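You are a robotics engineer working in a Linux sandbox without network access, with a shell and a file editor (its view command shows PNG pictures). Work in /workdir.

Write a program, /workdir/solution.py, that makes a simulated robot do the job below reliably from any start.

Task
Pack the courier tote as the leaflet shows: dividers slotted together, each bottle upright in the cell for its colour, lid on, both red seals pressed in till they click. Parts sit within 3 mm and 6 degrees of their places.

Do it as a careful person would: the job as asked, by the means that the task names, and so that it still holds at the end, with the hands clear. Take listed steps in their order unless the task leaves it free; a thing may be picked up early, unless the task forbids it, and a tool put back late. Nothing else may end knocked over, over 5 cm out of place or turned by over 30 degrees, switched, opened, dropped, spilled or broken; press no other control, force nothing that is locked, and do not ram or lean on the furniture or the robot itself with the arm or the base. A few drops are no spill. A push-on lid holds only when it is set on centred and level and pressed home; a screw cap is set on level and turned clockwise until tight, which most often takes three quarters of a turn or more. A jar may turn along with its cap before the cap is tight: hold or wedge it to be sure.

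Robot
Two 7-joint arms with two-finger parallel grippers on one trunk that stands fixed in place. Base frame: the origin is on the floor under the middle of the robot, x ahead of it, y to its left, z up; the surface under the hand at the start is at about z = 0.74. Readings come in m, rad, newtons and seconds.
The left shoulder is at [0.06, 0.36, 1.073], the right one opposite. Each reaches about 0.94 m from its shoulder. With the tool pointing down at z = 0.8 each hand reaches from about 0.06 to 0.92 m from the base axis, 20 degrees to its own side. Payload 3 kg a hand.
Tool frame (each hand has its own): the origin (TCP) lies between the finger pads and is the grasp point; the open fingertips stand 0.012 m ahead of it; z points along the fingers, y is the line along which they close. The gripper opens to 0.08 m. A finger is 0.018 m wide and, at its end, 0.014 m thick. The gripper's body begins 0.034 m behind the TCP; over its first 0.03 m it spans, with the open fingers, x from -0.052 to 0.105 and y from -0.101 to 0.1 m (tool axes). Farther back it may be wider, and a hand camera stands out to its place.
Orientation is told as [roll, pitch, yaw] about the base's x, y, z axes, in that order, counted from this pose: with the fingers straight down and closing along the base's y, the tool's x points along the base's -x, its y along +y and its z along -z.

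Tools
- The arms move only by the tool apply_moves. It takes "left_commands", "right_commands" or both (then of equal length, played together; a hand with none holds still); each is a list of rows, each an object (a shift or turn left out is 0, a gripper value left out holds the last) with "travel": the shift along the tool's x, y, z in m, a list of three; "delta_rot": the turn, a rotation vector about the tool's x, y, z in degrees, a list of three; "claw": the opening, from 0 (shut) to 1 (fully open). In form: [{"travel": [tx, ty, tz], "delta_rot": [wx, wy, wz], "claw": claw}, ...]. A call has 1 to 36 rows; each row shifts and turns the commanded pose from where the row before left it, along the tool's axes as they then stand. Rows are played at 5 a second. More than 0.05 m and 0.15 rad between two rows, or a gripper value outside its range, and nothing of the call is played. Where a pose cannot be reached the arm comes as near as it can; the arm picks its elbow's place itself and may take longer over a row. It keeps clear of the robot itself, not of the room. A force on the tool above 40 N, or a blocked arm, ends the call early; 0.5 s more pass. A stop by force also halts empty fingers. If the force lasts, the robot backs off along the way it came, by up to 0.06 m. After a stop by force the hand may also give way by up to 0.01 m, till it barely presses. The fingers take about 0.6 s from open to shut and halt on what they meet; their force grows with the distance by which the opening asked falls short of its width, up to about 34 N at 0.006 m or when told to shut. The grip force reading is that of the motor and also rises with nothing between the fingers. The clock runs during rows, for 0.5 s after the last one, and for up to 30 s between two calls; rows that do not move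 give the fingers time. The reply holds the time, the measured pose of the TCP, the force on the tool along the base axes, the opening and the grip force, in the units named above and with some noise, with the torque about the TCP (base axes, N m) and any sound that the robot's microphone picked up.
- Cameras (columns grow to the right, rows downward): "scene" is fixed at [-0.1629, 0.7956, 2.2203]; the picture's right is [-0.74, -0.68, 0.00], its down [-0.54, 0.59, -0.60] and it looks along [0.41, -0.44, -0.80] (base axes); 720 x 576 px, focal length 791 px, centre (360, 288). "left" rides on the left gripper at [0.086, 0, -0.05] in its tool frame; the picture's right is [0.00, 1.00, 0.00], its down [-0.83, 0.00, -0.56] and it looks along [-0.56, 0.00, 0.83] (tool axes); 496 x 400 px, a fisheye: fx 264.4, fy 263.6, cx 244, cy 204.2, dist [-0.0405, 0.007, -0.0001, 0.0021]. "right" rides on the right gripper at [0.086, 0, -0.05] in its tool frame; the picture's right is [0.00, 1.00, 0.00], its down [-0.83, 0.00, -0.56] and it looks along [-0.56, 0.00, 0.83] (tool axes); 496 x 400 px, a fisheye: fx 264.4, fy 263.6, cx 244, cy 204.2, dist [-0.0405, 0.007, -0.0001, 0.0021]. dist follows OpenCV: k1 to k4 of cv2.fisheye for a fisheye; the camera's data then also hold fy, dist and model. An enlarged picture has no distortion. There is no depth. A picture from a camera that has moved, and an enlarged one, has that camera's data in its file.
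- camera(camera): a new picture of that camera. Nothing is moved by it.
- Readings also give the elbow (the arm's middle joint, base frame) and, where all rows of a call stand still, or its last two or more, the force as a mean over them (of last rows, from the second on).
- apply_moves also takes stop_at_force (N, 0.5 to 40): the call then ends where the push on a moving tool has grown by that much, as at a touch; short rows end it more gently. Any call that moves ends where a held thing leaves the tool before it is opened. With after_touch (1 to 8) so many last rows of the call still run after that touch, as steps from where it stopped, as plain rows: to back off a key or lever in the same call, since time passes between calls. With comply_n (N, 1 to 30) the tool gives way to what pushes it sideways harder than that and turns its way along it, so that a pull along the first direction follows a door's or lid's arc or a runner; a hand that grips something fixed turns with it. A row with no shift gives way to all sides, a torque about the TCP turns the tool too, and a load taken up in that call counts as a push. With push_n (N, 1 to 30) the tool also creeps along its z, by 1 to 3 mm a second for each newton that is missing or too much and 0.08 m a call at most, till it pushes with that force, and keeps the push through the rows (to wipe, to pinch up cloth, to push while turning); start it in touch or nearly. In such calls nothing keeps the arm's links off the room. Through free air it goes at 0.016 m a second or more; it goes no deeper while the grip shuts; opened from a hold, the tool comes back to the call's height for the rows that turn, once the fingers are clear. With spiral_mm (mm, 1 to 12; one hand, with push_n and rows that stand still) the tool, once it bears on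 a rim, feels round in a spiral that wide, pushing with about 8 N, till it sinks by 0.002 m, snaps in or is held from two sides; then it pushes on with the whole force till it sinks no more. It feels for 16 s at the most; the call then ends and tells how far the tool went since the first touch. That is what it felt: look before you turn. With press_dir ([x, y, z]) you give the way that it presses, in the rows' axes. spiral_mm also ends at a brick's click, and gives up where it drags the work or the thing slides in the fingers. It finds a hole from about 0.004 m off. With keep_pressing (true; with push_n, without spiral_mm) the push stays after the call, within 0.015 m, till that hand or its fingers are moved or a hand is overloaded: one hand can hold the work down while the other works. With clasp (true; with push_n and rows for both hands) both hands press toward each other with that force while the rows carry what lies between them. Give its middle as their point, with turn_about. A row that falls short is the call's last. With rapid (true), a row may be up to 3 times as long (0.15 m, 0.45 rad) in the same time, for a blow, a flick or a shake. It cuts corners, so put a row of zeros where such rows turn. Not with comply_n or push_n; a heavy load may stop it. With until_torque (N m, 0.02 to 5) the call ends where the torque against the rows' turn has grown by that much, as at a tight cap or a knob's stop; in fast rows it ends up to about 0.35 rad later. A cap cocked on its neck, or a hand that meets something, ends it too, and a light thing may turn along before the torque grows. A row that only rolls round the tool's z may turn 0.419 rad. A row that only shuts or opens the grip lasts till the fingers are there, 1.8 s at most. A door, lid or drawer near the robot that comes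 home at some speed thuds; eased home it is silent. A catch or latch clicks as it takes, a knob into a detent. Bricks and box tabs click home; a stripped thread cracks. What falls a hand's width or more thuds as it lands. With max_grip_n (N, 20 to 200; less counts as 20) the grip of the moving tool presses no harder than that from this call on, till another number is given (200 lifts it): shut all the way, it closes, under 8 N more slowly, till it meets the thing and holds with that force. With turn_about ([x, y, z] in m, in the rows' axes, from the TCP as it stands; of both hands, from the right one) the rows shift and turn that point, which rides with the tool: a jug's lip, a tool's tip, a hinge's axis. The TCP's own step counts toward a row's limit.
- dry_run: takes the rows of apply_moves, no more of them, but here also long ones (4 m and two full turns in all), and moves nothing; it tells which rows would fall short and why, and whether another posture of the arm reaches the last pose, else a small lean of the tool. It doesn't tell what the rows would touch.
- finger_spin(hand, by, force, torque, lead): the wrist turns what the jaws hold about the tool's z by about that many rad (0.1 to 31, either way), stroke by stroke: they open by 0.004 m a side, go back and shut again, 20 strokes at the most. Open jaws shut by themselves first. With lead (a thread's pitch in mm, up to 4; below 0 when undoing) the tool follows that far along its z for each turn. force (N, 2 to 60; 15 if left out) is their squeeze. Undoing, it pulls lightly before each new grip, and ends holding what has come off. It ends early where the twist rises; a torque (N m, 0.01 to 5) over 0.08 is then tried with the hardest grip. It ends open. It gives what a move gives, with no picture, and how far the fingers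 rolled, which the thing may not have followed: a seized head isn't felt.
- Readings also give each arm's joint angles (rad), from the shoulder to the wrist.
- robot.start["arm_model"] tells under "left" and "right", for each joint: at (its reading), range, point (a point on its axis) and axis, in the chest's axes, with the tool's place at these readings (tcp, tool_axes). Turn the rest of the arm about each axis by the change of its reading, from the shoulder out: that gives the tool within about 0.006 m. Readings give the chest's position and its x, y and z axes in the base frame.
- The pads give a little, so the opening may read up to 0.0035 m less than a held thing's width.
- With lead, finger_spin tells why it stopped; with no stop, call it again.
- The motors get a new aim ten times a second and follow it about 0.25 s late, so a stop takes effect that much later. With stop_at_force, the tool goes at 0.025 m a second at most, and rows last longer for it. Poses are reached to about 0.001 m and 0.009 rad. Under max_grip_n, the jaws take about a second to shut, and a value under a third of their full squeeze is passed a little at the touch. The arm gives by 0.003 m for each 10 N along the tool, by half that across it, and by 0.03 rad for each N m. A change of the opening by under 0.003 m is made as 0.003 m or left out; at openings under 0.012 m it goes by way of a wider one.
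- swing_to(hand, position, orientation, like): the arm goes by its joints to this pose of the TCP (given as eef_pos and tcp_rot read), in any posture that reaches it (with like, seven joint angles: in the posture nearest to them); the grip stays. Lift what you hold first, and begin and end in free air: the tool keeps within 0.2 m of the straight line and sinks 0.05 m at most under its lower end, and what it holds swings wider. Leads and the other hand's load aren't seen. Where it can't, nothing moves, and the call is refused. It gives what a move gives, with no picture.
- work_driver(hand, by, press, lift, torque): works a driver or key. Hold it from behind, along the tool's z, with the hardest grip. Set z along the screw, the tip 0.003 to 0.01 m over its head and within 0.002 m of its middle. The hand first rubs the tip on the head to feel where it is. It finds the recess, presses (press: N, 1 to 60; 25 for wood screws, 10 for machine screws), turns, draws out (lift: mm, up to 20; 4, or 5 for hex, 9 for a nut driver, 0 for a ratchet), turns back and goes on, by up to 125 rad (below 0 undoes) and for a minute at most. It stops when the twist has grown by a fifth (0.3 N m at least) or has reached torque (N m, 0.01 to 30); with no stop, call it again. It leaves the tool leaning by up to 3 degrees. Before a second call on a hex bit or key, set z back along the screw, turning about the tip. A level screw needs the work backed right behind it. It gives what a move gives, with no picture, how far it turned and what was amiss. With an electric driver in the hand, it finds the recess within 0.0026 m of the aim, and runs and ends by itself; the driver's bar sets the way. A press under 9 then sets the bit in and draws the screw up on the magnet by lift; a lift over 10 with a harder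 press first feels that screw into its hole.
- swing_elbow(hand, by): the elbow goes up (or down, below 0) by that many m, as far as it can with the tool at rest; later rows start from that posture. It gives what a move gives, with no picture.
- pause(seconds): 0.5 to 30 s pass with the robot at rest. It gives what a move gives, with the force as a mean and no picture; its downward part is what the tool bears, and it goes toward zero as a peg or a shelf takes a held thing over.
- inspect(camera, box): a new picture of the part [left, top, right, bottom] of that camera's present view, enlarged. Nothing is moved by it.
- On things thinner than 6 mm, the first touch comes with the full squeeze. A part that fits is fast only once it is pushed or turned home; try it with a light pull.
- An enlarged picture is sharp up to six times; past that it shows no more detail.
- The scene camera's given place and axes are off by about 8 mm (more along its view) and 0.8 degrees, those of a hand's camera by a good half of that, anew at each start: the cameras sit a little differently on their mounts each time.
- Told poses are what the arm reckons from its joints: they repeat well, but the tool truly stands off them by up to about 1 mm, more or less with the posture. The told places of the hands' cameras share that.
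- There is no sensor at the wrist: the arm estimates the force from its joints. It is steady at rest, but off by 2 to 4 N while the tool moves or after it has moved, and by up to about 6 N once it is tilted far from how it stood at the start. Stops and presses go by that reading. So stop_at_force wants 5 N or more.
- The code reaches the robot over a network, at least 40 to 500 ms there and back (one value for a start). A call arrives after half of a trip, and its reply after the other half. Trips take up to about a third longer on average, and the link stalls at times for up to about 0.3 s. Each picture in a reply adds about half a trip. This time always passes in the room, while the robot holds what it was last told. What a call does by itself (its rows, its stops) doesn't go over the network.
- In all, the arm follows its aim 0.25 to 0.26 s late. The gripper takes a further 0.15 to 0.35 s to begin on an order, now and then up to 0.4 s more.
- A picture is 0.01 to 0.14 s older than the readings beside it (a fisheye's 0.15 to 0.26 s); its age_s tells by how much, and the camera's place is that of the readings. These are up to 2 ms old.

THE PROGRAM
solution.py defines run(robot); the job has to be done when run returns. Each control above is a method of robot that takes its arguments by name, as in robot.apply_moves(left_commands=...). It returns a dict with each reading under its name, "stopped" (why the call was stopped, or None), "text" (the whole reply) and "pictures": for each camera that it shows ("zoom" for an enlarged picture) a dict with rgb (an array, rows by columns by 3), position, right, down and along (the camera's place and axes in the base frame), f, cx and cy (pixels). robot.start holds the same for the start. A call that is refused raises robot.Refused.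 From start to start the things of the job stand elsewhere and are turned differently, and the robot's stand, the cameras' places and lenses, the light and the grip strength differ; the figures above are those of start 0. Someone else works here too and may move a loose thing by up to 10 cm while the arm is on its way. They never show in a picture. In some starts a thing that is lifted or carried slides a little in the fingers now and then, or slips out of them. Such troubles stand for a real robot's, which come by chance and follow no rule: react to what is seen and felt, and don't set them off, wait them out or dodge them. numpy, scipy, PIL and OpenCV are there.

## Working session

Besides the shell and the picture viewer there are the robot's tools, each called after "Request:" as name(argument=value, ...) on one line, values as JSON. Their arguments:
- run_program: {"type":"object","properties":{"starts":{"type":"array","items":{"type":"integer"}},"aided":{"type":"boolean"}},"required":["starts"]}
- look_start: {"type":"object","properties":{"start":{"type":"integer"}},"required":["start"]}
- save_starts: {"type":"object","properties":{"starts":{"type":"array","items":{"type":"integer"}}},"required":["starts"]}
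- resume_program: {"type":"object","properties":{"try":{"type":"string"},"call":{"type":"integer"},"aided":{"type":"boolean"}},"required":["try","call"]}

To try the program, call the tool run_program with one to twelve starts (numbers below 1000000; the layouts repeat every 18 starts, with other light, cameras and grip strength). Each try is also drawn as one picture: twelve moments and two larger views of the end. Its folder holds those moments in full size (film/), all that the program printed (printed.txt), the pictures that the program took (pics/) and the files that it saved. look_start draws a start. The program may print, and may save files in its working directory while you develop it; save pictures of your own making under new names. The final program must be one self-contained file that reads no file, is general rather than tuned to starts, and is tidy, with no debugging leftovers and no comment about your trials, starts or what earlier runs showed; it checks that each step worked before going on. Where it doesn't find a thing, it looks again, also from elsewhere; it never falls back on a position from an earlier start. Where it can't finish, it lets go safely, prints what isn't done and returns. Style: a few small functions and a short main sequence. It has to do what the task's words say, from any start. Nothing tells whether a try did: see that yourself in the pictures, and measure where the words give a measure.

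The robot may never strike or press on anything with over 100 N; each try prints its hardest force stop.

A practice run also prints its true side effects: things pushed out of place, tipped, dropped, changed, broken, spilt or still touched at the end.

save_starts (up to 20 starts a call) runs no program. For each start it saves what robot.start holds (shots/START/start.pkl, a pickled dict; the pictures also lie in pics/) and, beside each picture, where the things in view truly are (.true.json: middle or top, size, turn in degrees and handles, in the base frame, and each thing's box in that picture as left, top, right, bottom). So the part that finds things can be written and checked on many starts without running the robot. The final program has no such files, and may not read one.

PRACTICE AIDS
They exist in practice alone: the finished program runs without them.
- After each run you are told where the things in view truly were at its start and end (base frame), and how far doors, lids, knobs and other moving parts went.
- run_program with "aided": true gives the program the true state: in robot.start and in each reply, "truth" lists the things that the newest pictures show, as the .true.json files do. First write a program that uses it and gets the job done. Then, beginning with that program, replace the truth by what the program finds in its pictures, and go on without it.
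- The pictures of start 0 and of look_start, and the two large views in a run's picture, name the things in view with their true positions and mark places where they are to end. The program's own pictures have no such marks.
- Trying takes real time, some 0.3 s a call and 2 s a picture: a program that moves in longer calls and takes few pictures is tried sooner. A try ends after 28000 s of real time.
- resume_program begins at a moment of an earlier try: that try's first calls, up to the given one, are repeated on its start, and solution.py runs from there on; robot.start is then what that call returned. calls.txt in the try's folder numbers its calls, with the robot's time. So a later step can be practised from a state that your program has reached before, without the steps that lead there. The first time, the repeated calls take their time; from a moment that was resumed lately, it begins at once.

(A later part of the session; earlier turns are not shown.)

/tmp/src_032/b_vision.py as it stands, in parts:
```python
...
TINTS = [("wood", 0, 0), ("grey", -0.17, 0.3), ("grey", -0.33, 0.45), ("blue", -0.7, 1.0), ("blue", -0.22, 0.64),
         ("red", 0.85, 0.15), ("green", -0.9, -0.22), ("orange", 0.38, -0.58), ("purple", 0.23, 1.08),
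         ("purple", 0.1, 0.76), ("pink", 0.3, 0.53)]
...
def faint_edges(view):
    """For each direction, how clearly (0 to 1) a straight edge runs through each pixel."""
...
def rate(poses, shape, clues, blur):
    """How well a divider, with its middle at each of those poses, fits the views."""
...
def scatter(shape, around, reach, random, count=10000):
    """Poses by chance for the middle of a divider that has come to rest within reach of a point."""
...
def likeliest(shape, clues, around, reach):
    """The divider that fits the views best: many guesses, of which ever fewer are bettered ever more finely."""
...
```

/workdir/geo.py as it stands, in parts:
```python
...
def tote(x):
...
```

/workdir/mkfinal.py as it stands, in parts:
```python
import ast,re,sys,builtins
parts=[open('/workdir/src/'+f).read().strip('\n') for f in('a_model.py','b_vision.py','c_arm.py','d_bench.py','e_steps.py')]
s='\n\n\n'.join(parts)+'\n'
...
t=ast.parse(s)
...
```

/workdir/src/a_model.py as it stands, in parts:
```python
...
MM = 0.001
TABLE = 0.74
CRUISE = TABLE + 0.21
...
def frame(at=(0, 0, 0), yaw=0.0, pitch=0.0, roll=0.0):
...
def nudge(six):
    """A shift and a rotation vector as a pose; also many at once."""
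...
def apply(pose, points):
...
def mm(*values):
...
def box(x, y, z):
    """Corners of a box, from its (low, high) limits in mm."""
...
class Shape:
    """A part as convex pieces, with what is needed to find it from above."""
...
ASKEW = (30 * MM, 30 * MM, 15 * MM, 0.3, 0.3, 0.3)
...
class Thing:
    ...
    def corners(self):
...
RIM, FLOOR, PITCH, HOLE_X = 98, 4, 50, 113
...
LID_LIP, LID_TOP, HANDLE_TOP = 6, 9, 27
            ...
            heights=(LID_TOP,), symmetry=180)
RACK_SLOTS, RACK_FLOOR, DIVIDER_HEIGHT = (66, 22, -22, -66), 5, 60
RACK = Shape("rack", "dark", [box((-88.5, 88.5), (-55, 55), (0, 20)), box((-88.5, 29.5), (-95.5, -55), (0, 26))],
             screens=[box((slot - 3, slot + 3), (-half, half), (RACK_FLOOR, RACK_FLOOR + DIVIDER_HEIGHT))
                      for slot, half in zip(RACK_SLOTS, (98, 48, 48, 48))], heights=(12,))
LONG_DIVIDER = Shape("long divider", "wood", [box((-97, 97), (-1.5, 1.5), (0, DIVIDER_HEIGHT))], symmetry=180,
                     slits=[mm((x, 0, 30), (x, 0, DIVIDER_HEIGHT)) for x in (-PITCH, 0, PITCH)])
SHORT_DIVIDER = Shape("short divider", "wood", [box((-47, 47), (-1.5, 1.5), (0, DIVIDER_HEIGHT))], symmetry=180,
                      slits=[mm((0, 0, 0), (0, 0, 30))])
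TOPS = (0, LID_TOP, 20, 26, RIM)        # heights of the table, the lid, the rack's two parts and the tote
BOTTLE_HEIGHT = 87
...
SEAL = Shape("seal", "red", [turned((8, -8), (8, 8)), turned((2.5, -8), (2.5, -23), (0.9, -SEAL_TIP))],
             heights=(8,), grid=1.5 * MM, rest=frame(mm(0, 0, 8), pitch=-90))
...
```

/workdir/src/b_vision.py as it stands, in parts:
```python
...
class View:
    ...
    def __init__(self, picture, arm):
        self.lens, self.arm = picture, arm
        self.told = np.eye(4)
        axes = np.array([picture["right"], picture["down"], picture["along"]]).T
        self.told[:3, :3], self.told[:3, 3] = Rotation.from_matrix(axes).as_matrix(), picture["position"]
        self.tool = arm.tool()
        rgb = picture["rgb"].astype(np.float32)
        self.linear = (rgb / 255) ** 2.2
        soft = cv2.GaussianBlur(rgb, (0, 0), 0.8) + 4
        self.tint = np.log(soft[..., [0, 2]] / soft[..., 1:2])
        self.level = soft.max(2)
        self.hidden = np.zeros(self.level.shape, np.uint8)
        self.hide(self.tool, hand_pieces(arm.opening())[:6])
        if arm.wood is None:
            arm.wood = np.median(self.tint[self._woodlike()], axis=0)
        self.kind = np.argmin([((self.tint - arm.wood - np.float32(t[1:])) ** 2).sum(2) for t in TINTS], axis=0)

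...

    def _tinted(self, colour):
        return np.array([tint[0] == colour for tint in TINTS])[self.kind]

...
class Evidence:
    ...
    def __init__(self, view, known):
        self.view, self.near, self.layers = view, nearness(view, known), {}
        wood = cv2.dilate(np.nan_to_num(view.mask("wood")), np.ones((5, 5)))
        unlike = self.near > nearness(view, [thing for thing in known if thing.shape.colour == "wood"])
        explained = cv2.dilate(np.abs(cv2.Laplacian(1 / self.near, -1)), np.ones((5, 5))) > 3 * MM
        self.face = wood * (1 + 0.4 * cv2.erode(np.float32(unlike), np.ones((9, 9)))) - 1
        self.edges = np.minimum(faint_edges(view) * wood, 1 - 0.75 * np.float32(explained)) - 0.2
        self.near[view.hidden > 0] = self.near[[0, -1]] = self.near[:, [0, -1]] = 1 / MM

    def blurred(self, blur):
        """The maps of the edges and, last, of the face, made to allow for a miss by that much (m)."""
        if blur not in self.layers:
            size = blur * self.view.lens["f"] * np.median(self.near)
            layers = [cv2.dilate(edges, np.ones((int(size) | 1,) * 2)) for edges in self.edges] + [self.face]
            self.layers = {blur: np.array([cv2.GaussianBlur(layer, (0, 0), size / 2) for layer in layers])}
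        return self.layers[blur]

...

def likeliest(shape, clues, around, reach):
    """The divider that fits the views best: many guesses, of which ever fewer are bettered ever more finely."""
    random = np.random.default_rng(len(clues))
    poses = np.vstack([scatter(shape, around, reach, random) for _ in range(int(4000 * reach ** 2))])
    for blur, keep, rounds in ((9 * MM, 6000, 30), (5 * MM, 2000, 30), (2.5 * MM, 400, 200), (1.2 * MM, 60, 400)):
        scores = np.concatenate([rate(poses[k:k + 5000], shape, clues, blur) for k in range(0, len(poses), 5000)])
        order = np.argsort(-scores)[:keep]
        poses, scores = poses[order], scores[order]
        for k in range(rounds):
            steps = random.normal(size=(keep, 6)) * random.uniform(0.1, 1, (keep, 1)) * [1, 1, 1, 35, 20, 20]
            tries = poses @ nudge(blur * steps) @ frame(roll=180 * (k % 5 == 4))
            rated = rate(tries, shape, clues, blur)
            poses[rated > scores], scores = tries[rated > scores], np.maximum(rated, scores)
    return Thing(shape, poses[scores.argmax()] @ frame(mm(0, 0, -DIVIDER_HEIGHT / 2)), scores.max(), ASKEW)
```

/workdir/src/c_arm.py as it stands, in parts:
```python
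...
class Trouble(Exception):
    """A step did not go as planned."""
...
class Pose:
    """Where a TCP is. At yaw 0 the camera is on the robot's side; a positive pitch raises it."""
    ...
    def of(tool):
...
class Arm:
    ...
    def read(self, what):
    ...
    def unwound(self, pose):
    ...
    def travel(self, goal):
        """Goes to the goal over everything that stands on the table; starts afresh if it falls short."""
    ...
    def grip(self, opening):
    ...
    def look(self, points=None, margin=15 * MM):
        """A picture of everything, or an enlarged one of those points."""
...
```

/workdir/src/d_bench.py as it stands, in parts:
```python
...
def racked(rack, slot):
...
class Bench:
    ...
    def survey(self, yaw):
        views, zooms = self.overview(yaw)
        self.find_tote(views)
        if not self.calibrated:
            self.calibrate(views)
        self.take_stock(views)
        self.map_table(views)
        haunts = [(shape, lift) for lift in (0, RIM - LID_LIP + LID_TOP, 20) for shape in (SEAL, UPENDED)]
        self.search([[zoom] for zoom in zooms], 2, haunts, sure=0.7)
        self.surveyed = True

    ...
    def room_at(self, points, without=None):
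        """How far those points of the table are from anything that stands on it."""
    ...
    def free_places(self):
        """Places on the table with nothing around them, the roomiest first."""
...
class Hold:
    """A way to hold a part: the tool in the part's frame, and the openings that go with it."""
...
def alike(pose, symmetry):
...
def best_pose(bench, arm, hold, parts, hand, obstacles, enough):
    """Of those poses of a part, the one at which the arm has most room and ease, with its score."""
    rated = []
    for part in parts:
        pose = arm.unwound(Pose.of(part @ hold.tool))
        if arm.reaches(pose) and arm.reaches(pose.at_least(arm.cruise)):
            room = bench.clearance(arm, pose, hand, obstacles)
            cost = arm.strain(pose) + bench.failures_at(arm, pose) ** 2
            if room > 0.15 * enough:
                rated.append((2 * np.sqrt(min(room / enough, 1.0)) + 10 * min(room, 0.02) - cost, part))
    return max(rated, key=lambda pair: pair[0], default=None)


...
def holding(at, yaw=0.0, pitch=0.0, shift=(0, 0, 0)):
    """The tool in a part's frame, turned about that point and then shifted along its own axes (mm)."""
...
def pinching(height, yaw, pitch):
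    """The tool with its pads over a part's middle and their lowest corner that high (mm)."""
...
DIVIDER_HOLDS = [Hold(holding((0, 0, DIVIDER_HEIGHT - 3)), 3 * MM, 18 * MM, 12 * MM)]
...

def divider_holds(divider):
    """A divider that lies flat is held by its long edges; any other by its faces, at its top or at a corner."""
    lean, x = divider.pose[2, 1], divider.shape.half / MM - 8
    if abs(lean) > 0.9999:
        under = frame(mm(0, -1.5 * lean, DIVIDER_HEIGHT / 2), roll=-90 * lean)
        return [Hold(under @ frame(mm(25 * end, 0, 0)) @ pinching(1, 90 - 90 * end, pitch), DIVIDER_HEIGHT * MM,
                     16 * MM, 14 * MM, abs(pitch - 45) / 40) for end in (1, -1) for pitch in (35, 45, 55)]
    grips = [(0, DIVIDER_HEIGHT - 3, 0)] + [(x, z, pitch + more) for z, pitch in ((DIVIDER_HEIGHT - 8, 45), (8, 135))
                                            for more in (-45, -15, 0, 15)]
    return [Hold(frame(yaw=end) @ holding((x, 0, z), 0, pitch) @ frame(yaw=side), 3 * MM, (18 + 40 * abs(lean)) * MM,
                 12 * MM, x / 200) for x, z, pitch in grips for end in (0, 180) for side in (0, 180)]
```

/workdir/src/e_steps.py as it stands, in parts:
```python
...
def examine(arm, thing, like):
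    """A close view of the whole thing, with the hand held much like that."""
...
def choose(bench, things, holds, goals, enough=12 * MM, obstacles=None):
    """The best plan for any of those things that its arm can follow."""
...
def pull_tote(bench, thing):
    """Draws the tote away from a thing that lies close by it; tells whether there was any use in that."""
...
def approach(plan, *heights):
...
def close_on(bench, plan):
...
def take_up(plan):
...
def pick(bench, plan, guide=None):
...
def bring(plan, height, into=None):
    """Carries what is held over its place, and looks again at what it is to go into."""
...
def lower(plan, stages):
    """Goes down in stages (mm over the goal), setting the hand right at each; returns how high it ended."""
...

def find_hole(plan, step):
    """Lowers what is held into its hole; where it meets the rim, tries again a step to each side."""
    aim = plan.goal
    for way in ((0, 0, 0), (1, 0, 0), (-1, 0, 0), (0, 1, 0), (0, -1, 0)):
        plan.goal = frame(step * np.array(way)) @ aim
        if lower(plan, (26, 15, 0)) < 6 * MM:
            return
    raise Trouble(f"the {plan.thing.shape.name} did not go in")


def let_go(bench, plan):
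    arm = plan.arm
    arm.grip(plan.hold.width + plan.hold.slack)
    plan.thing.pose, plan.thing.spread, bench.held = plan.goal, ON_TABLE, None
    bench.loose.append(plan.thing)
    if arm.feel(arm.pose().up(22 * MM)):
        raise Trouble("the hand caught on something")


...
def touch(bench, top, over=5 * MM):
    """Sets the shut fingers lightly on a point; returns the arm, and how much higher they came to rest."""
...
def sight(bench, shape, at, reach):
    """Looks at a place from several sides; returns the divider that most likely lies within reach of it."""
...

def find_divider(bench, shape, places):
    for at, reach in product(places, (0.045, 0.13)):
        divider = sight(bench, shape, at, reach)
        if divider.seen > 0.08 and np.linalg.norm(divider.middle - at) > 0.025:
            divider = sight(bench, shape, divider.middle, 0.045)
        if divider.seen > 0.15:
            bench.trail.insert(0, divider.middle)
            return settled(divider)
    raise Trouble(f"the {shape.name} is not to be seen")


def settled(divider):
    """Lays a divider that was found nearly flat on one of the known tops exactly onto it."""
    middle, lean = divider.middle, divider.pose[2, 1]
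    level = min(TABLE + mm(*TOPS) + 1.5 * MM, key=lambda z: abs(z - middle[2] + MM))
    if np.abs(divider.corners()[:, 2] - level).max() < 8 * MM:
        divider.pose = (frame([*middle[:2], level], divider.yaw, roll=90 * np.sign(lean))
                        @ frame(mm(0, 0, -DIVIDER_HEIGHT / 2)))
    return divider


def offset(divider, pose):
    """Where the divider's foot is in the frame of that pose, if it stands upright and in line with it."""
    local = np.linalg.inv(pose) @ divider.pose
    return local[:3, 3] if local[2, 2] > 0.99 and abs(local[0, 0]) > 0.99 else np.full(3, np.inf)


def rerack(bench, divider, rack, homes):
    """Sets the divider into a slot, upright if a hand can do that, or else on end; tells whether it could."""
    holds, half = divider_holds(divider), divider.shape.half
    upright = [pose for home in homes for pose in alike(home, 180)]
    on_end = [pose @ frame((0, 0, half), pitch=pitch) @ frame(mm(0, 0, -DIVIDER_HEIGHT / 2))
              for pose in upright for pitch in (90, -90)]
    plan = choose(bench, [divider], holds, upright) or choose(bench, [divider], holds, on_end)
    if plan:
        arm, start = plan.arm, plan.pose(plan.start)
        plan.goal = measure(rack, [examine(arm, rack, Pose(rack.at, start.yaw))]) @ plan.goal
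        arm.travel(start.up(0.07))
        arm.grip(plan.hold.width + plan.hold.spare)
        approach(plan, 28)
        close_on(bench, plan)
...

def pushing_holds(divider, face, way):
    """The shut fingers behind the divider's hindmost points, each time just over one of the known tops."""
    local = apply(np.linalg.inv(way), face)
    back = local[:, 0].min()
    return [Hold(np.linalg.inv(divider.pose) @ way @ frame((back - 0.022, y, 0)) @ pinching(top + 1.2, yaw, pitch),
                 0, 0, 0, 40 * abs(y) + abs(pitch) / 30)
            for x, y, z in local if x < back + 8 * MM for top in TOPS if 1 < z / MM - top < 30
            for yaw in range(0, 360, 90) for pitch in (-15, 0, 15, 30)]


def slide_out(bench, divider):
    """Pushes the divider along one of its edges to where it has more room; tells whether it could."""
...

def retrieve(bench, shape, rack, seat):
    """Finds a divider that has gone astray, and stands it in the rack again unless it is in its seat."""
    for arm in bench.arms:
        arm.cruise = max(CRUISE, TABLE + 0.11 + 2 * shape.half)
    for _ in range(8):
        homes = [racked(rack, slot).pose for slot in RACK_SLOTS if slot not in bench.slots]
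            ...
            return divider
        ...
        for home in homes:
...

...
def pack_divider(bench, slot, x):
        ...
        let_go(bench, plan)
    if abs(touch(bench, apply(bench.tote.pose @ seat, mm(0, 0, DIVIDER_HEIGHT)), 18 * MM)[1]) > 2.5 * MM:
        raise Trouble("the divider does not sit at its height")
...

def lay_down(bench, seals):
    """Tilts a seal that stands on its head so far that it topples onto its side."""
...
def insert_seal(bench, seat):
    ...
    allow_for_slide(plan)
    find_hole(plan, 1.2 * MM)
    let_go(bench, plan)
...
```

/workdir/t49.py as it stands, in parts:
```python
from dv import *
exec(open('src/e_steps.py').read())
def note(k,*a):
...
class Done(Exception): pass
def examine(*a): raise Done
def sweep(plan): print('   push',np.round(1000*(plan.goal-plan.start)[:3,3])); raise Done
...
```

View /workdir/v/a.png

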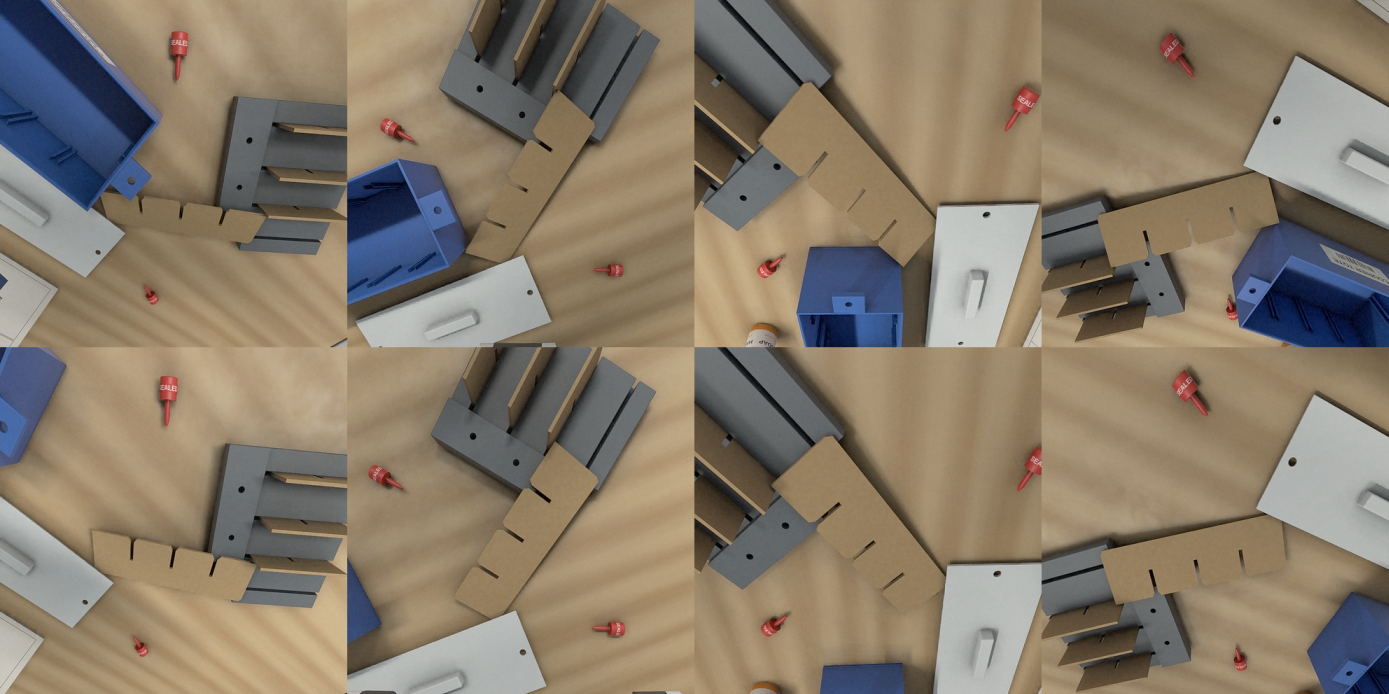

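```bash
cd /workdir && python3 - <<'E'
def sub(f, a, b):
    s=open(f).read(); assert s.count(a)==1,(f,a,s.count(a)); open(f,'w').write(s.replace(a,b))
def between(f,a,b,new):
    s=open(f).read(); i=s.index(a); j=s.index(b,i) if b else len(s); open(f,'w').write(s[:i]+new+s[j:])
A,B,C,D,E=['src/'+f for f in('a_model.py','b_vision.py','c_arm.py','d_bench.py','e_steps.py')]
sub(A,'''TOPS = (0''','''CENTRED = frame(mm(0, 0, -DIVIDER_HEIGHT / 2))      # a divider's foot, seen from its middle
TOPS = (0''')
# vision: less memory
sub(B,'''        self.tint = np.log(soft[..., [0, 2]] / soft[..., 1:2])
''','''        tint = np.log(soft[..., [0, 2]] / soft[..., 1:2])
''')
between(B,"            arm.wood = np.median(self.tint","    def _tinted",'''            red, blue = tint[..., 0], tint[..., 1]
            arm.wood = np.median(tint[(red > 0) & (red < 0.45) & (blue < -0.13) & (blue > -0.75) & (self.level > 40)], 0)
        self.kind = np.uint8(np.argmin([((tint - arm.wood - np.float32(t[1:])) ** 2).sum(2) for t in TINTS], axis=0))

''')
sub(B,"self.edges = np.minimum(faint_edges(view) * wood, 1 - 0.75 * np.float32(explained)) - 0.2","self.edges = np.float16(np.minimum(faint_edges(view) * wood, 1 - 0.75 * np.float32(explained)) - 0.2)")
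sub(B,'''            layers = [cv2.dilate(edges, np.ones((int(size) | 1,) * 2)) for edges in self.edges] + [self.face]
            self.layers = {blur: np.array([cv2.GaussianBlur(layer, (0, 0), size / 2) for layer in layers])}''','''            layers = [cv2.dilate(np.float32(edges), np.ones((int(size) | 1,) * 2)) for edges in self.edges]
            self.layers = {blur: np.float16([cv2.GaussianBlur(layer, (0, 0), size / 2)
                                             for layer in layers + [self.face]])}''')
between(B,"def likeliest(",None,'''def likeliest(shape, clues, around, reach):
    """The divider that fits the views best: many guesses, of which ever fewer are bettered ever more finely."""
    def best(poses, count, blur):
        scores = rate(poses, shape, clues, blur)
        order = np.argsort(-scores)[:count]
        return poses[order], scores[order]

    random, batches = np.random.default_rng(round(around.sum() / MM)), int(4000 * reach ** 2)
    poses = np.vstack([best(scatter(shape, around, reach, random), 7000 // batches, 9 * MM)[0] for _ in range(batches)])
    for blur, keep, rounds in ((9 * MM, 6000, 30), (5 * MM, 2000, 30), (2.5 * MM, 400, 200), (1.2 * MM, 60, 400)):
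        poses, scores = best(poses, keep, blur)
        for k in range(rounds):
            steps = random.normal(size=(keep, 6)) * random.uniform(0.1, 1, (keep, 1)) * [1, 1, 1, 35, 20, 20]
            tries = poses @ nudge(blur * steps) @ frame(roll=180 * (k % 5 == 4))
            rated = rate(tries, shape, clues, blur)
            poses[rated > scores], scores = tries[rated > scores], np.maximum(rated, scores)
    return Thing(shape, poses[scores.argmax()] @ CENTRED, scores.max(), ASKEW)
''')
sub(B,"round(around.sum() / MM)","round(np.abs(around).sum() / MM)")
# bench
sub(D,'''    for part in parts:
        pose = arm.unwound(Pose.of(part @ hold.tool))
''','''    for part in (part for part in parts if (part @ hold.tool)[2, 2] < -0.45):
        pose = arm.unwound(Pose.of(part @ hold.tool))
''')
between(D,"def divider_holds(",None,'''def face_holds(divider):
    """Holds of a divider by its faces, at its top or at a corner, opened the wider the more it leans."""
    corner, spare = divider.shape.half / MM - 8, (18 + 40 * abs(divider.pose[2, 1])) * MM
    grips = [(0, DIVIDER_HEIGHT - 3, 0)] + [(corner, z, pitch + more) for z, pitch in ((DIVIDER_HEIGHT - 8, 45), (8, 135))
                                            for more in (-45, -15, 0, 15)]
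    return [Hold(frame(yaw=end) @ holding((x, 0, z), 0, pitch) @ frame(yaw=side), 3 * MM, spare, 14 * MM, x / 200)
            for x, z, pitch in grips for end in (0, 180) for side in (0, 180) if spare < 45 * MM]


def edge_holds(divider, height):
    """Holds of a lying divider by its long edges, between the slits, down to that height (mm) over its underside."""
    up = np.sign(divider.pose[2, 1])
    under = frame(mm(0, -1.5 * up, DIVIDER_HEIGHT / 2), roll=-90 * up)
    return [Hold(under @ frame(mm(x, 0, 0)) @ pinching(height, yaw, pitch), DIVIDER_HEIGHT * MM, 16 * MM, 14 * MM,
                 abs(x) / 100 + abs(pitch) / 90)
            for x in (-75, -25, 25, 75) for yaw in (0, 180) for pitch in (-15, 0, 20, 35, 45, 55)
            if abs(x) * MM < divider.shape.half and abs(divider.pose[2, 1]) > 0.8]
''')
# steps
s=open(E).read()
fh=s[s.index('def find_hole(plan, step):'):s.index('def let_go(')]
old=open('/tmp/src_032/e_steps.py').read(); ofh=old[old.index('def find_hole(plan):'):old.index('def lay_down(')]
s=s.replace(fh,'').replace('def lay_down(',ofh+'def lay_down(').replace('find_hole(plan, 1.2 * MM)','find_hole(plan)')
open(E,'w').write(s)
between(E,"def find_divider(","def pushing_holds(",'''def find_divider(bench, shape, places):
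    """Searches around each place, and follows up what may be the divider until it is in the middle of close views."""
    for at, reach in product(places, (0.06, 0.13)):
        for _ in range(3):
            divider = sight(bench, shape, at, reach)
            centred = reach < 0.1 and np.linalg.norm(divider.middle - at) < 0.025
            if centred and divider.seen > 0.13:
                return settled(divider)
            if centred or divider.seen < 0.09:
                break
            at, reach = divider.middle, 0.06
    raise Trouble(f"the {shape.name} is not to be seen")


def settled(divider):
    """Sets a divider that was found nearly flat on one of the known tops, or nearly upright low down, exactly so."""
    middle, top = divider.middle, apply(divider.pose, mm(0, 0, DIVIDER_HEIGHT))
    level = min(TABLE + mm(*TOPS) + 1.5 * MM, key=lambda z: abs(z + MM - middle[2]))
    if np.abs(divider.corners()[:, 2] - level).max() < 6 * MM:
        flat = frame([*middle[:2], level], divider.yaw, roll=90 * np.sign(divider.pose[2, 1]))
        return Thing(divider.shape, flat @ CENTRED)
    if divider.pose[2, 2] > 0.995 and divider.at[2] < TABLE + 0.02:
        return Thing(divider.shape, frame([*top[:2], TABLE + 3 * MM], divider.yaw))
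    return divider


def seize(bench, plan):
    """Picks a thing up from where it is known to be, with no further look."""
    plan.arm.travel(plan.pose(plan.start).up(0.07))
    plan.arm.grip(plan.hold.width + plan.hold.spare)
    approach(plan, 28)
    close_on(bench, plan)
    take_up(plan)


def turn_up(bench, divider):
    """Sets the divider on a free part of the table: upright, else on end, else flat; tells whether a hand could."""
    spots = [at for at in bench.free_places() if bench.room_at(at[None]) > divider.shape.half + 0.02][:4]
    exact = divider.spread is not ASKEW
    faces, edges = face_holds(divider), edge_holds(divider, 1 if exact else -4)
    for holds, rests in ((faces, [frame(mm(0, 0, DIVIDER_HEIGHT / 2))]),
                         (faces + edges * exact, [frame((0, 0, divider.shape.half), pitch=p) for p in (90, -90)]),
                         (edges, [frame(mm(0, 0, 2 if exact else 7), roll=roll) for roll in (90, -90)])):
        goals = [frame(at, yaw) @ rest @ CENTRED for at in spots for yaw in range(0, 360, 45) for rest in rests]
        plan = choose(bench, [divider], holds, goals)
        if plan:
            seize(bench, plan)
            bring(plan, 0.05)
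            lower(plan, (25, 6, 2, -6))
            let_go(bench, plan)
            divider.at[2] += TABLE - divider.corners()[:, 2].min()
            return True
    return False


''')
sub(E,"for x, y, z in local if x < back + 8 * MM for top in TOPS if 1 < z / MM - top < 30","for x, y, z in local if x < back + 12 * MM and abs(y) < 0.02 for top in TOPS if 1 < z / MM - top < 30")
sub(E,"0, 0, 0, 40 * abs(y) + abs(pitch) / 30)","0, 0, 0, 40 * abs(y) + abs(pitch) / 30 + top / 100)")
between(E,"def retrieve(","    if abs(touch(bench, apply(bench.tote.pose @ seat",'''def retrieve(bench, shape, seat, goals):
    """Finds a divider that has gone astray and takes it by its top; returns the plan, or None if it is in its seat."""
    bench.left.cruise = bench.right.cruise = max(CRUISE, TABLE + 0.11 + 2 * shape.half)
    way, divider = np.linspace(bench.trail[-1], apply(seat, mm(0, 0, DIVIDER_HEIGHT)), 3), None
    for _ in range(10):
        if divider is None:
            divider = find_divider(bench, shape, [bench.trail[0], *way[::2], way[1]])
            bench.loose.append(divider)
        bench.trail.insert(0, divider.middle)
        local = np.linalg.inv(seat) @ divider.pose
        if min(local[2, 2], abs(local[0, 0])) > 0.99 and (np.abs(local[:3, 3]) < mm(6, 6, 20)).all():
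            return None
        plan = divider.pose[2, 2] > 0.9999 and choose(bench, [divider], DIVIDER_HOLDS, goals)
        if plan:
            seize(bench, plan)
            return plan
        if not turn_up(bench, divider):
            if not slide_out(bench, divider):
                pull_tote(bench, divider)
                break
            bench.trail.insert(0, divider.middle)
            bench.loose.remove(divider)
            divider = None
    raise Trouble(f"no hand can take the {shape.name} as it lies")


# ------------------------------------------------------------------ the job

def unrack(bench, slot, goals):
    """Takes the divider out of that slot; returns the plan."""
    if not bench.of(RACK):
        raise Trouble("the rack is not to be seen")
    rack = bench.of(RACK)[0]
    home = racked(rack, slot)
    divider = min(bench.of(home.shape), key=lambda thing: np.linalg.norm(thing.at - home.at))
    divider.pose, bench.trail = home.pose, [home.middle]
    plan = choose(bench, [divider], DIVIDER_HOLDS, goals)
    if plan is None:
        raise Trouble("no hand can bring the divider to the tote")
    bench.slots.remove(slot)
    pick(bench, plan, rack)
    return plan


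def pack_divider(bench, slot, x):
    shape, yaw, short = (LONG_DIVIDER, 0, 8) if slot == RACK_SLOTS[0] else (SHORT_DIVIDER, 90, 17)
    seat = frame(mm(x, 0, FLOOR), yaw)
    goals = alike(bench.tote.pose @ seat @ frame(mm(0, 0, short)), 180)
    plan = unrack(bench, slot, goals) if slot in bench.slots else retrieve(bench, shape, bench.tote.pose @ seat, goals)
    bench.left.cruise = bench.right.cruise = CRUISE
    if plan:
        bring(plan, 0.125, bench.tote)
        if lower(plan, (102 - short, 82 - short, 67 - short, 6, 0)) > 6 * MM:
            raise Trouble("the divider did not go in")
        let_go(bench, plan)
''')
sub(E,"mm(0, 0, DIVIDER_HEIGHT)), 18 * MM)","mm(0, 0, DIVIDER_HEIGHT)), 22 * MM)")
s=open('t49.py').read()
s=s.replace("def examine(*a): raise Done","def seize(*a): raise Done")
s=s[:s.index("    homes=")]+'''    print(k,T['name'],'tilt',T['tilt'],T['foot_top_z'],'lean %.3f'%d.pose[2,1],d.spread is ASKEW)
    try:
        turn_up(b,d) or slide_out(b,d) or print('    none')
    except Done: pass
    print('    %.0f s'%(time.time()-t0),flush=True)
'''
open('t49.py','w').write(s)
E
python3 mkfinal.py; python3 t51.py sight; python3 t51.py survey; python3 t49.py
```

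```text
unused ['_', '__init__', 'run']
undefined []
long fit 32
1746 lines; long: [201, 1121]
import 99 MB peak 99 now 0.6s
log 116 MB peak 116 now 0.6s
evidence 245 MB peak 197 now 5.5s
like 257 MB peak 241 now 24.9s
0.18897071926073097 [0.48378262 0.06409582 0.79324185]
import 100 MB peak 99 now 0.6s
log 117 MB peak 117 now 0.6s
views 257 MB peak 231 now 1.1s
stock 301 MB peak 301 now 7.7s
seal 336 MB peak 289 now 7.9s
0 long divider tilt 90 [0.744, 0.842] lean -0.867 True
    none
    1 s
1 short divider tilt 99 [0.74, 0.777] lean -0.963 True
   plan left 3.40 [647.0, 212.0, 761.0, -121.0, -2.0, -8.0] [395.0, -293.0, 755.0, -135.0, -15.0, 0.0]
    1 s
2 short divider tilt 50 [0.758, 0.799] lean -0.763 True
   plan left 3.40 [603.0, 428.0, 779.0, -91.0, 0.0, 0.0] [603.0, 428.0, 779.0, -91.0, 0.0, 0.0]
   push [  -4. -190.    0.]
    1 s
3 short divider tilt 90 [0.74, 0.743] lean 1.000 False
    none
    1 s
4 short divider tilt 0 [0.745, 0.805] lean 0.000 False
   plan left 4.38 [498.0, 246.0, 800.0, -105.0, 0.0, 0.0] [460.0, -132.0, 797.0, -135.0, 0.0, 0.0]
    2 s
5 short divider tilt 120 [0.74, 0.772] lean 0.880 True
   plan right 4.01 [472.0, 254.0, 773.0, 165.0, 0.0, 0.0] [472.0, 254.0, 773.0, 165.0, 0.0, 0.0]
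   push [-68.  18.   0.]
    2 s
6 short divider tilt 14 [0.813, 0.892] lean -0.092 True
   plan left 4.20 [660.0, 131.0, 884.0, -5.0, -16.0, 5.0] [508.0, -285.0, 792.0, -90.0, -30.0, 0.0]
    2 s
7 short divider tilt 9 [0.74, 0.8] lean 0.161 True
    none
    17 s
8 short divider tilt 50 [0.758, 0.799] lean -0.758 True
   plan left 3.42 [644.0, 178.0, 779.0, -90.0, 0.0, 0.0] [644.0, 178.0, 779.0, -90.0, 0.0, 0.0]
   push [ -1. 150.   0.]
    1 s
9 short divider tilt 90 [0.74, 0.743] lean 0.998 True
   plan left 4.26 [589.0, 398.0, 753.0, -94.0, 0.0, 0.0] [589.0, 398.0, 753.0, -94.0, 0.0, 0.0]
   push [ -3. -50.   0.]
    4 s
10 short divider tilt 16 [0.809, 0.892] lean 0.057 True
   plan left 4.38 [561.0, 105.0, 877.0, -8.0, -16.0, 3.0] [412.0, -36.0, 797.0, -135.0, 0.0, 0.0]
    3 s
11 short divider tilt 120 [0.74, 0.772] lean -0.877 True
   plan left 4.05 [562.0, 272.0, 773.0, 0.0, 0.0, -0.0] [562.0, 272.0, 773.0, 0.0, 0.0, -0.0]
   push [-70.  -0.   0.]
    2 s
12 short divider tilt 0 [0.74, 0.8] lean 0.000 False
   plan left 4.40 [538.0, 20.0, 800.0, -104.0, 0.0, 0.0] [460.0, 108.0, 797.0, -135.0, 0.0, 0.0]
    1 s
13 short divider tilt 90 [0.76, 0.763] lean -1.000 False
   plan left 3.69 [601.0, 285.0, 776.0, -95.0, 35.0, 0.0] [422.0, 118.0, 814.0, -135.0, -55.0, 0.0]
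    1 s
14 short divider tilt 38 [0.76, 0.82] lean 0.600 True
   plan right 3.14 [552.0, 224.0, 813.0, 121.0, 8.0, -37.0] [384.0, 80.0, 792.0, 45.0, 0.0, 0.0]
    0 s
15 short divider tilt 50 [0.758, 0.799] lean -0.766 True
   plan left 3.37 [591.0, 433.0, 779.0, -95.0, 0.0, 0.0] [591.0, 433.0, 779.0, -95.0, 0.0, 0.0]
   push [ -16. -169.    0.]
    2 s
16 short divider tilt 47 [0.74, 0.783] lean -0.760 True
    none
    0 s
17 short divider tilt 50 [0.758, 0.799] lean -0.769 True
   plan left 1.32 [629.0, 338.0, 779.0, -79.0, 0.0, 0.0] [629.0, 338.0, 779.0, -79.0, 0.0, 0.0]
   push [-31. 167.   0.]
    1 s
```

```bash
cd /workdir && python3 - <<'E'
def sub(f, a, b):
    s=open(f).read(); assert s.count(a)==1,(f,a,s.count(a)); open(f,'w').write(s.replace(a,b))
A,B,C,D,E=['src/'+f for f in('a_model.py','b_vision.py','c_arm.py','d_bench.py','e_steps.py')]
sub(E,"level = min(TABLE + mm(*TOPS) + 1.5 * MM, key=lambda z: abs(z + MM - middle[2]))\n    if np.abs(divider.corners()[:, 2] - level).max() < 6 * MM:","level = min(TABLE + mm(0, RACK_HEIGHT, RIM) + 1.5 * MM, key=lambda z: abs(z - middle[2]))\n    if np.abs(divider.corners()[:, 2] - level).max() < 8.5 * MM:")
sub(E,"nearly flat on one of the known tops, or nearly upright low down, exactly so","nearly flat on the table, rack or tote, or nearly upright low down, exactly so")
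sub(E,'"""Sets a divider that was found nearly flat','"""Sets a divider found nearly flat')
sub(A,"RACK_SLOTS, RACK_FLOOR, DIVIDER_HEIGHT = (66, 22, -22, -66), 5, 60","RACK_SLOTS, RACK_FLOOR, RACK_HEIGHT, DIVIDER_HEIGHT = (66, 22, -22, -66), 5, 20, 60")
sub(A,'''RACK = Shape("rack", "dark", [box((-88.5, 88.5), (-55, 55), (0, 20)), box((-88.5, 29.5), (-95.5, -55), (0, 26))],''','''RACK = Shape("rack", "dark", [box((-88.5, 88.5), (-55, 55), (0, RACK_HEIGHT)),
                              box((-88.5, 29.5), (-95.5, -55), (0, RACK_HEIGHT + 6))],''')
sub(A,"TOPS = (0, LID_TOP, 20, 26, RIM)        # heights of the table, the lid, the rack's two parts and the tote","TOPS = (0, LID_TOP, RACK_HEIGHT, RACK_HEIGHT + 6, RIM)      # heights at which a thing may come to lie")
sub(D,"RIM - LID_LIP + LID_TOP, 20) for shape in (SEAL","RIM - LID_LIP + LID_TOP, RACK_HEIGHT) for shape in (SEAL")
sub(E,"[bench.trail[0], *way[::2], way[1]]","[bench.trail[0], *way[[2, 0, 1]]]")
sub(B,'''            arm.wood = np.median(tint[(red > 0) & (red < 0.45) & (blue < -0.13) & (blue > -0.75) & (self.level > 40)], 0)''','''            woodlike = (red > 0) & (red < 0.45) & (blue < -0.13) & (blue > -0.75) & (self.level > 40)
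            arm.wood = np.median(tint[woodlike], axis=0)''')
sub(D,'''    grips = [(0, DIVIDER_HEIGHT - 3, 0)] + [(corner, z, pitch + more) for z, pitch in ((DIVIDER_HEIGHT - 8, 45), (8, 135))
                                            for more in (-45, -15, 0, 15)]
''','''    grips = [(corner, z, pitch + more) for z, pitch in ((DIVIDER_HEIGHT - 8, 45), (8, 135))
             for more in (-45, -15, 0, 15)] + [(0, DIVIDER_HEIGHT - 3, 0)]
''')
E
python3 mkfinal.py; python3 t49.py 9; sh mk.sh; cat x_drop2.py >> solution.py; python3 -m py_compile solution.py
(while true; do echo "$(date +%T) $(free -m | awk '/Mem/{print $3,$7}') $(pgrep -c python)"; sleep 20; done > /tmp/mem.log 2>&1 &) 
```

```text
unused ['_', '__init__', 'run']
undefined []
long fit 32
1748 lines; long: []
9 short divider tilt 90 [0.74, 0.743] lean 1.000 False
   plan left 0.39 [586.0, 356.0, 756.0, 86.0, 35.0, -0.0] [542.0, -132.0, 814.0, -0.0, -55.0, 0.0]
    0 s
```

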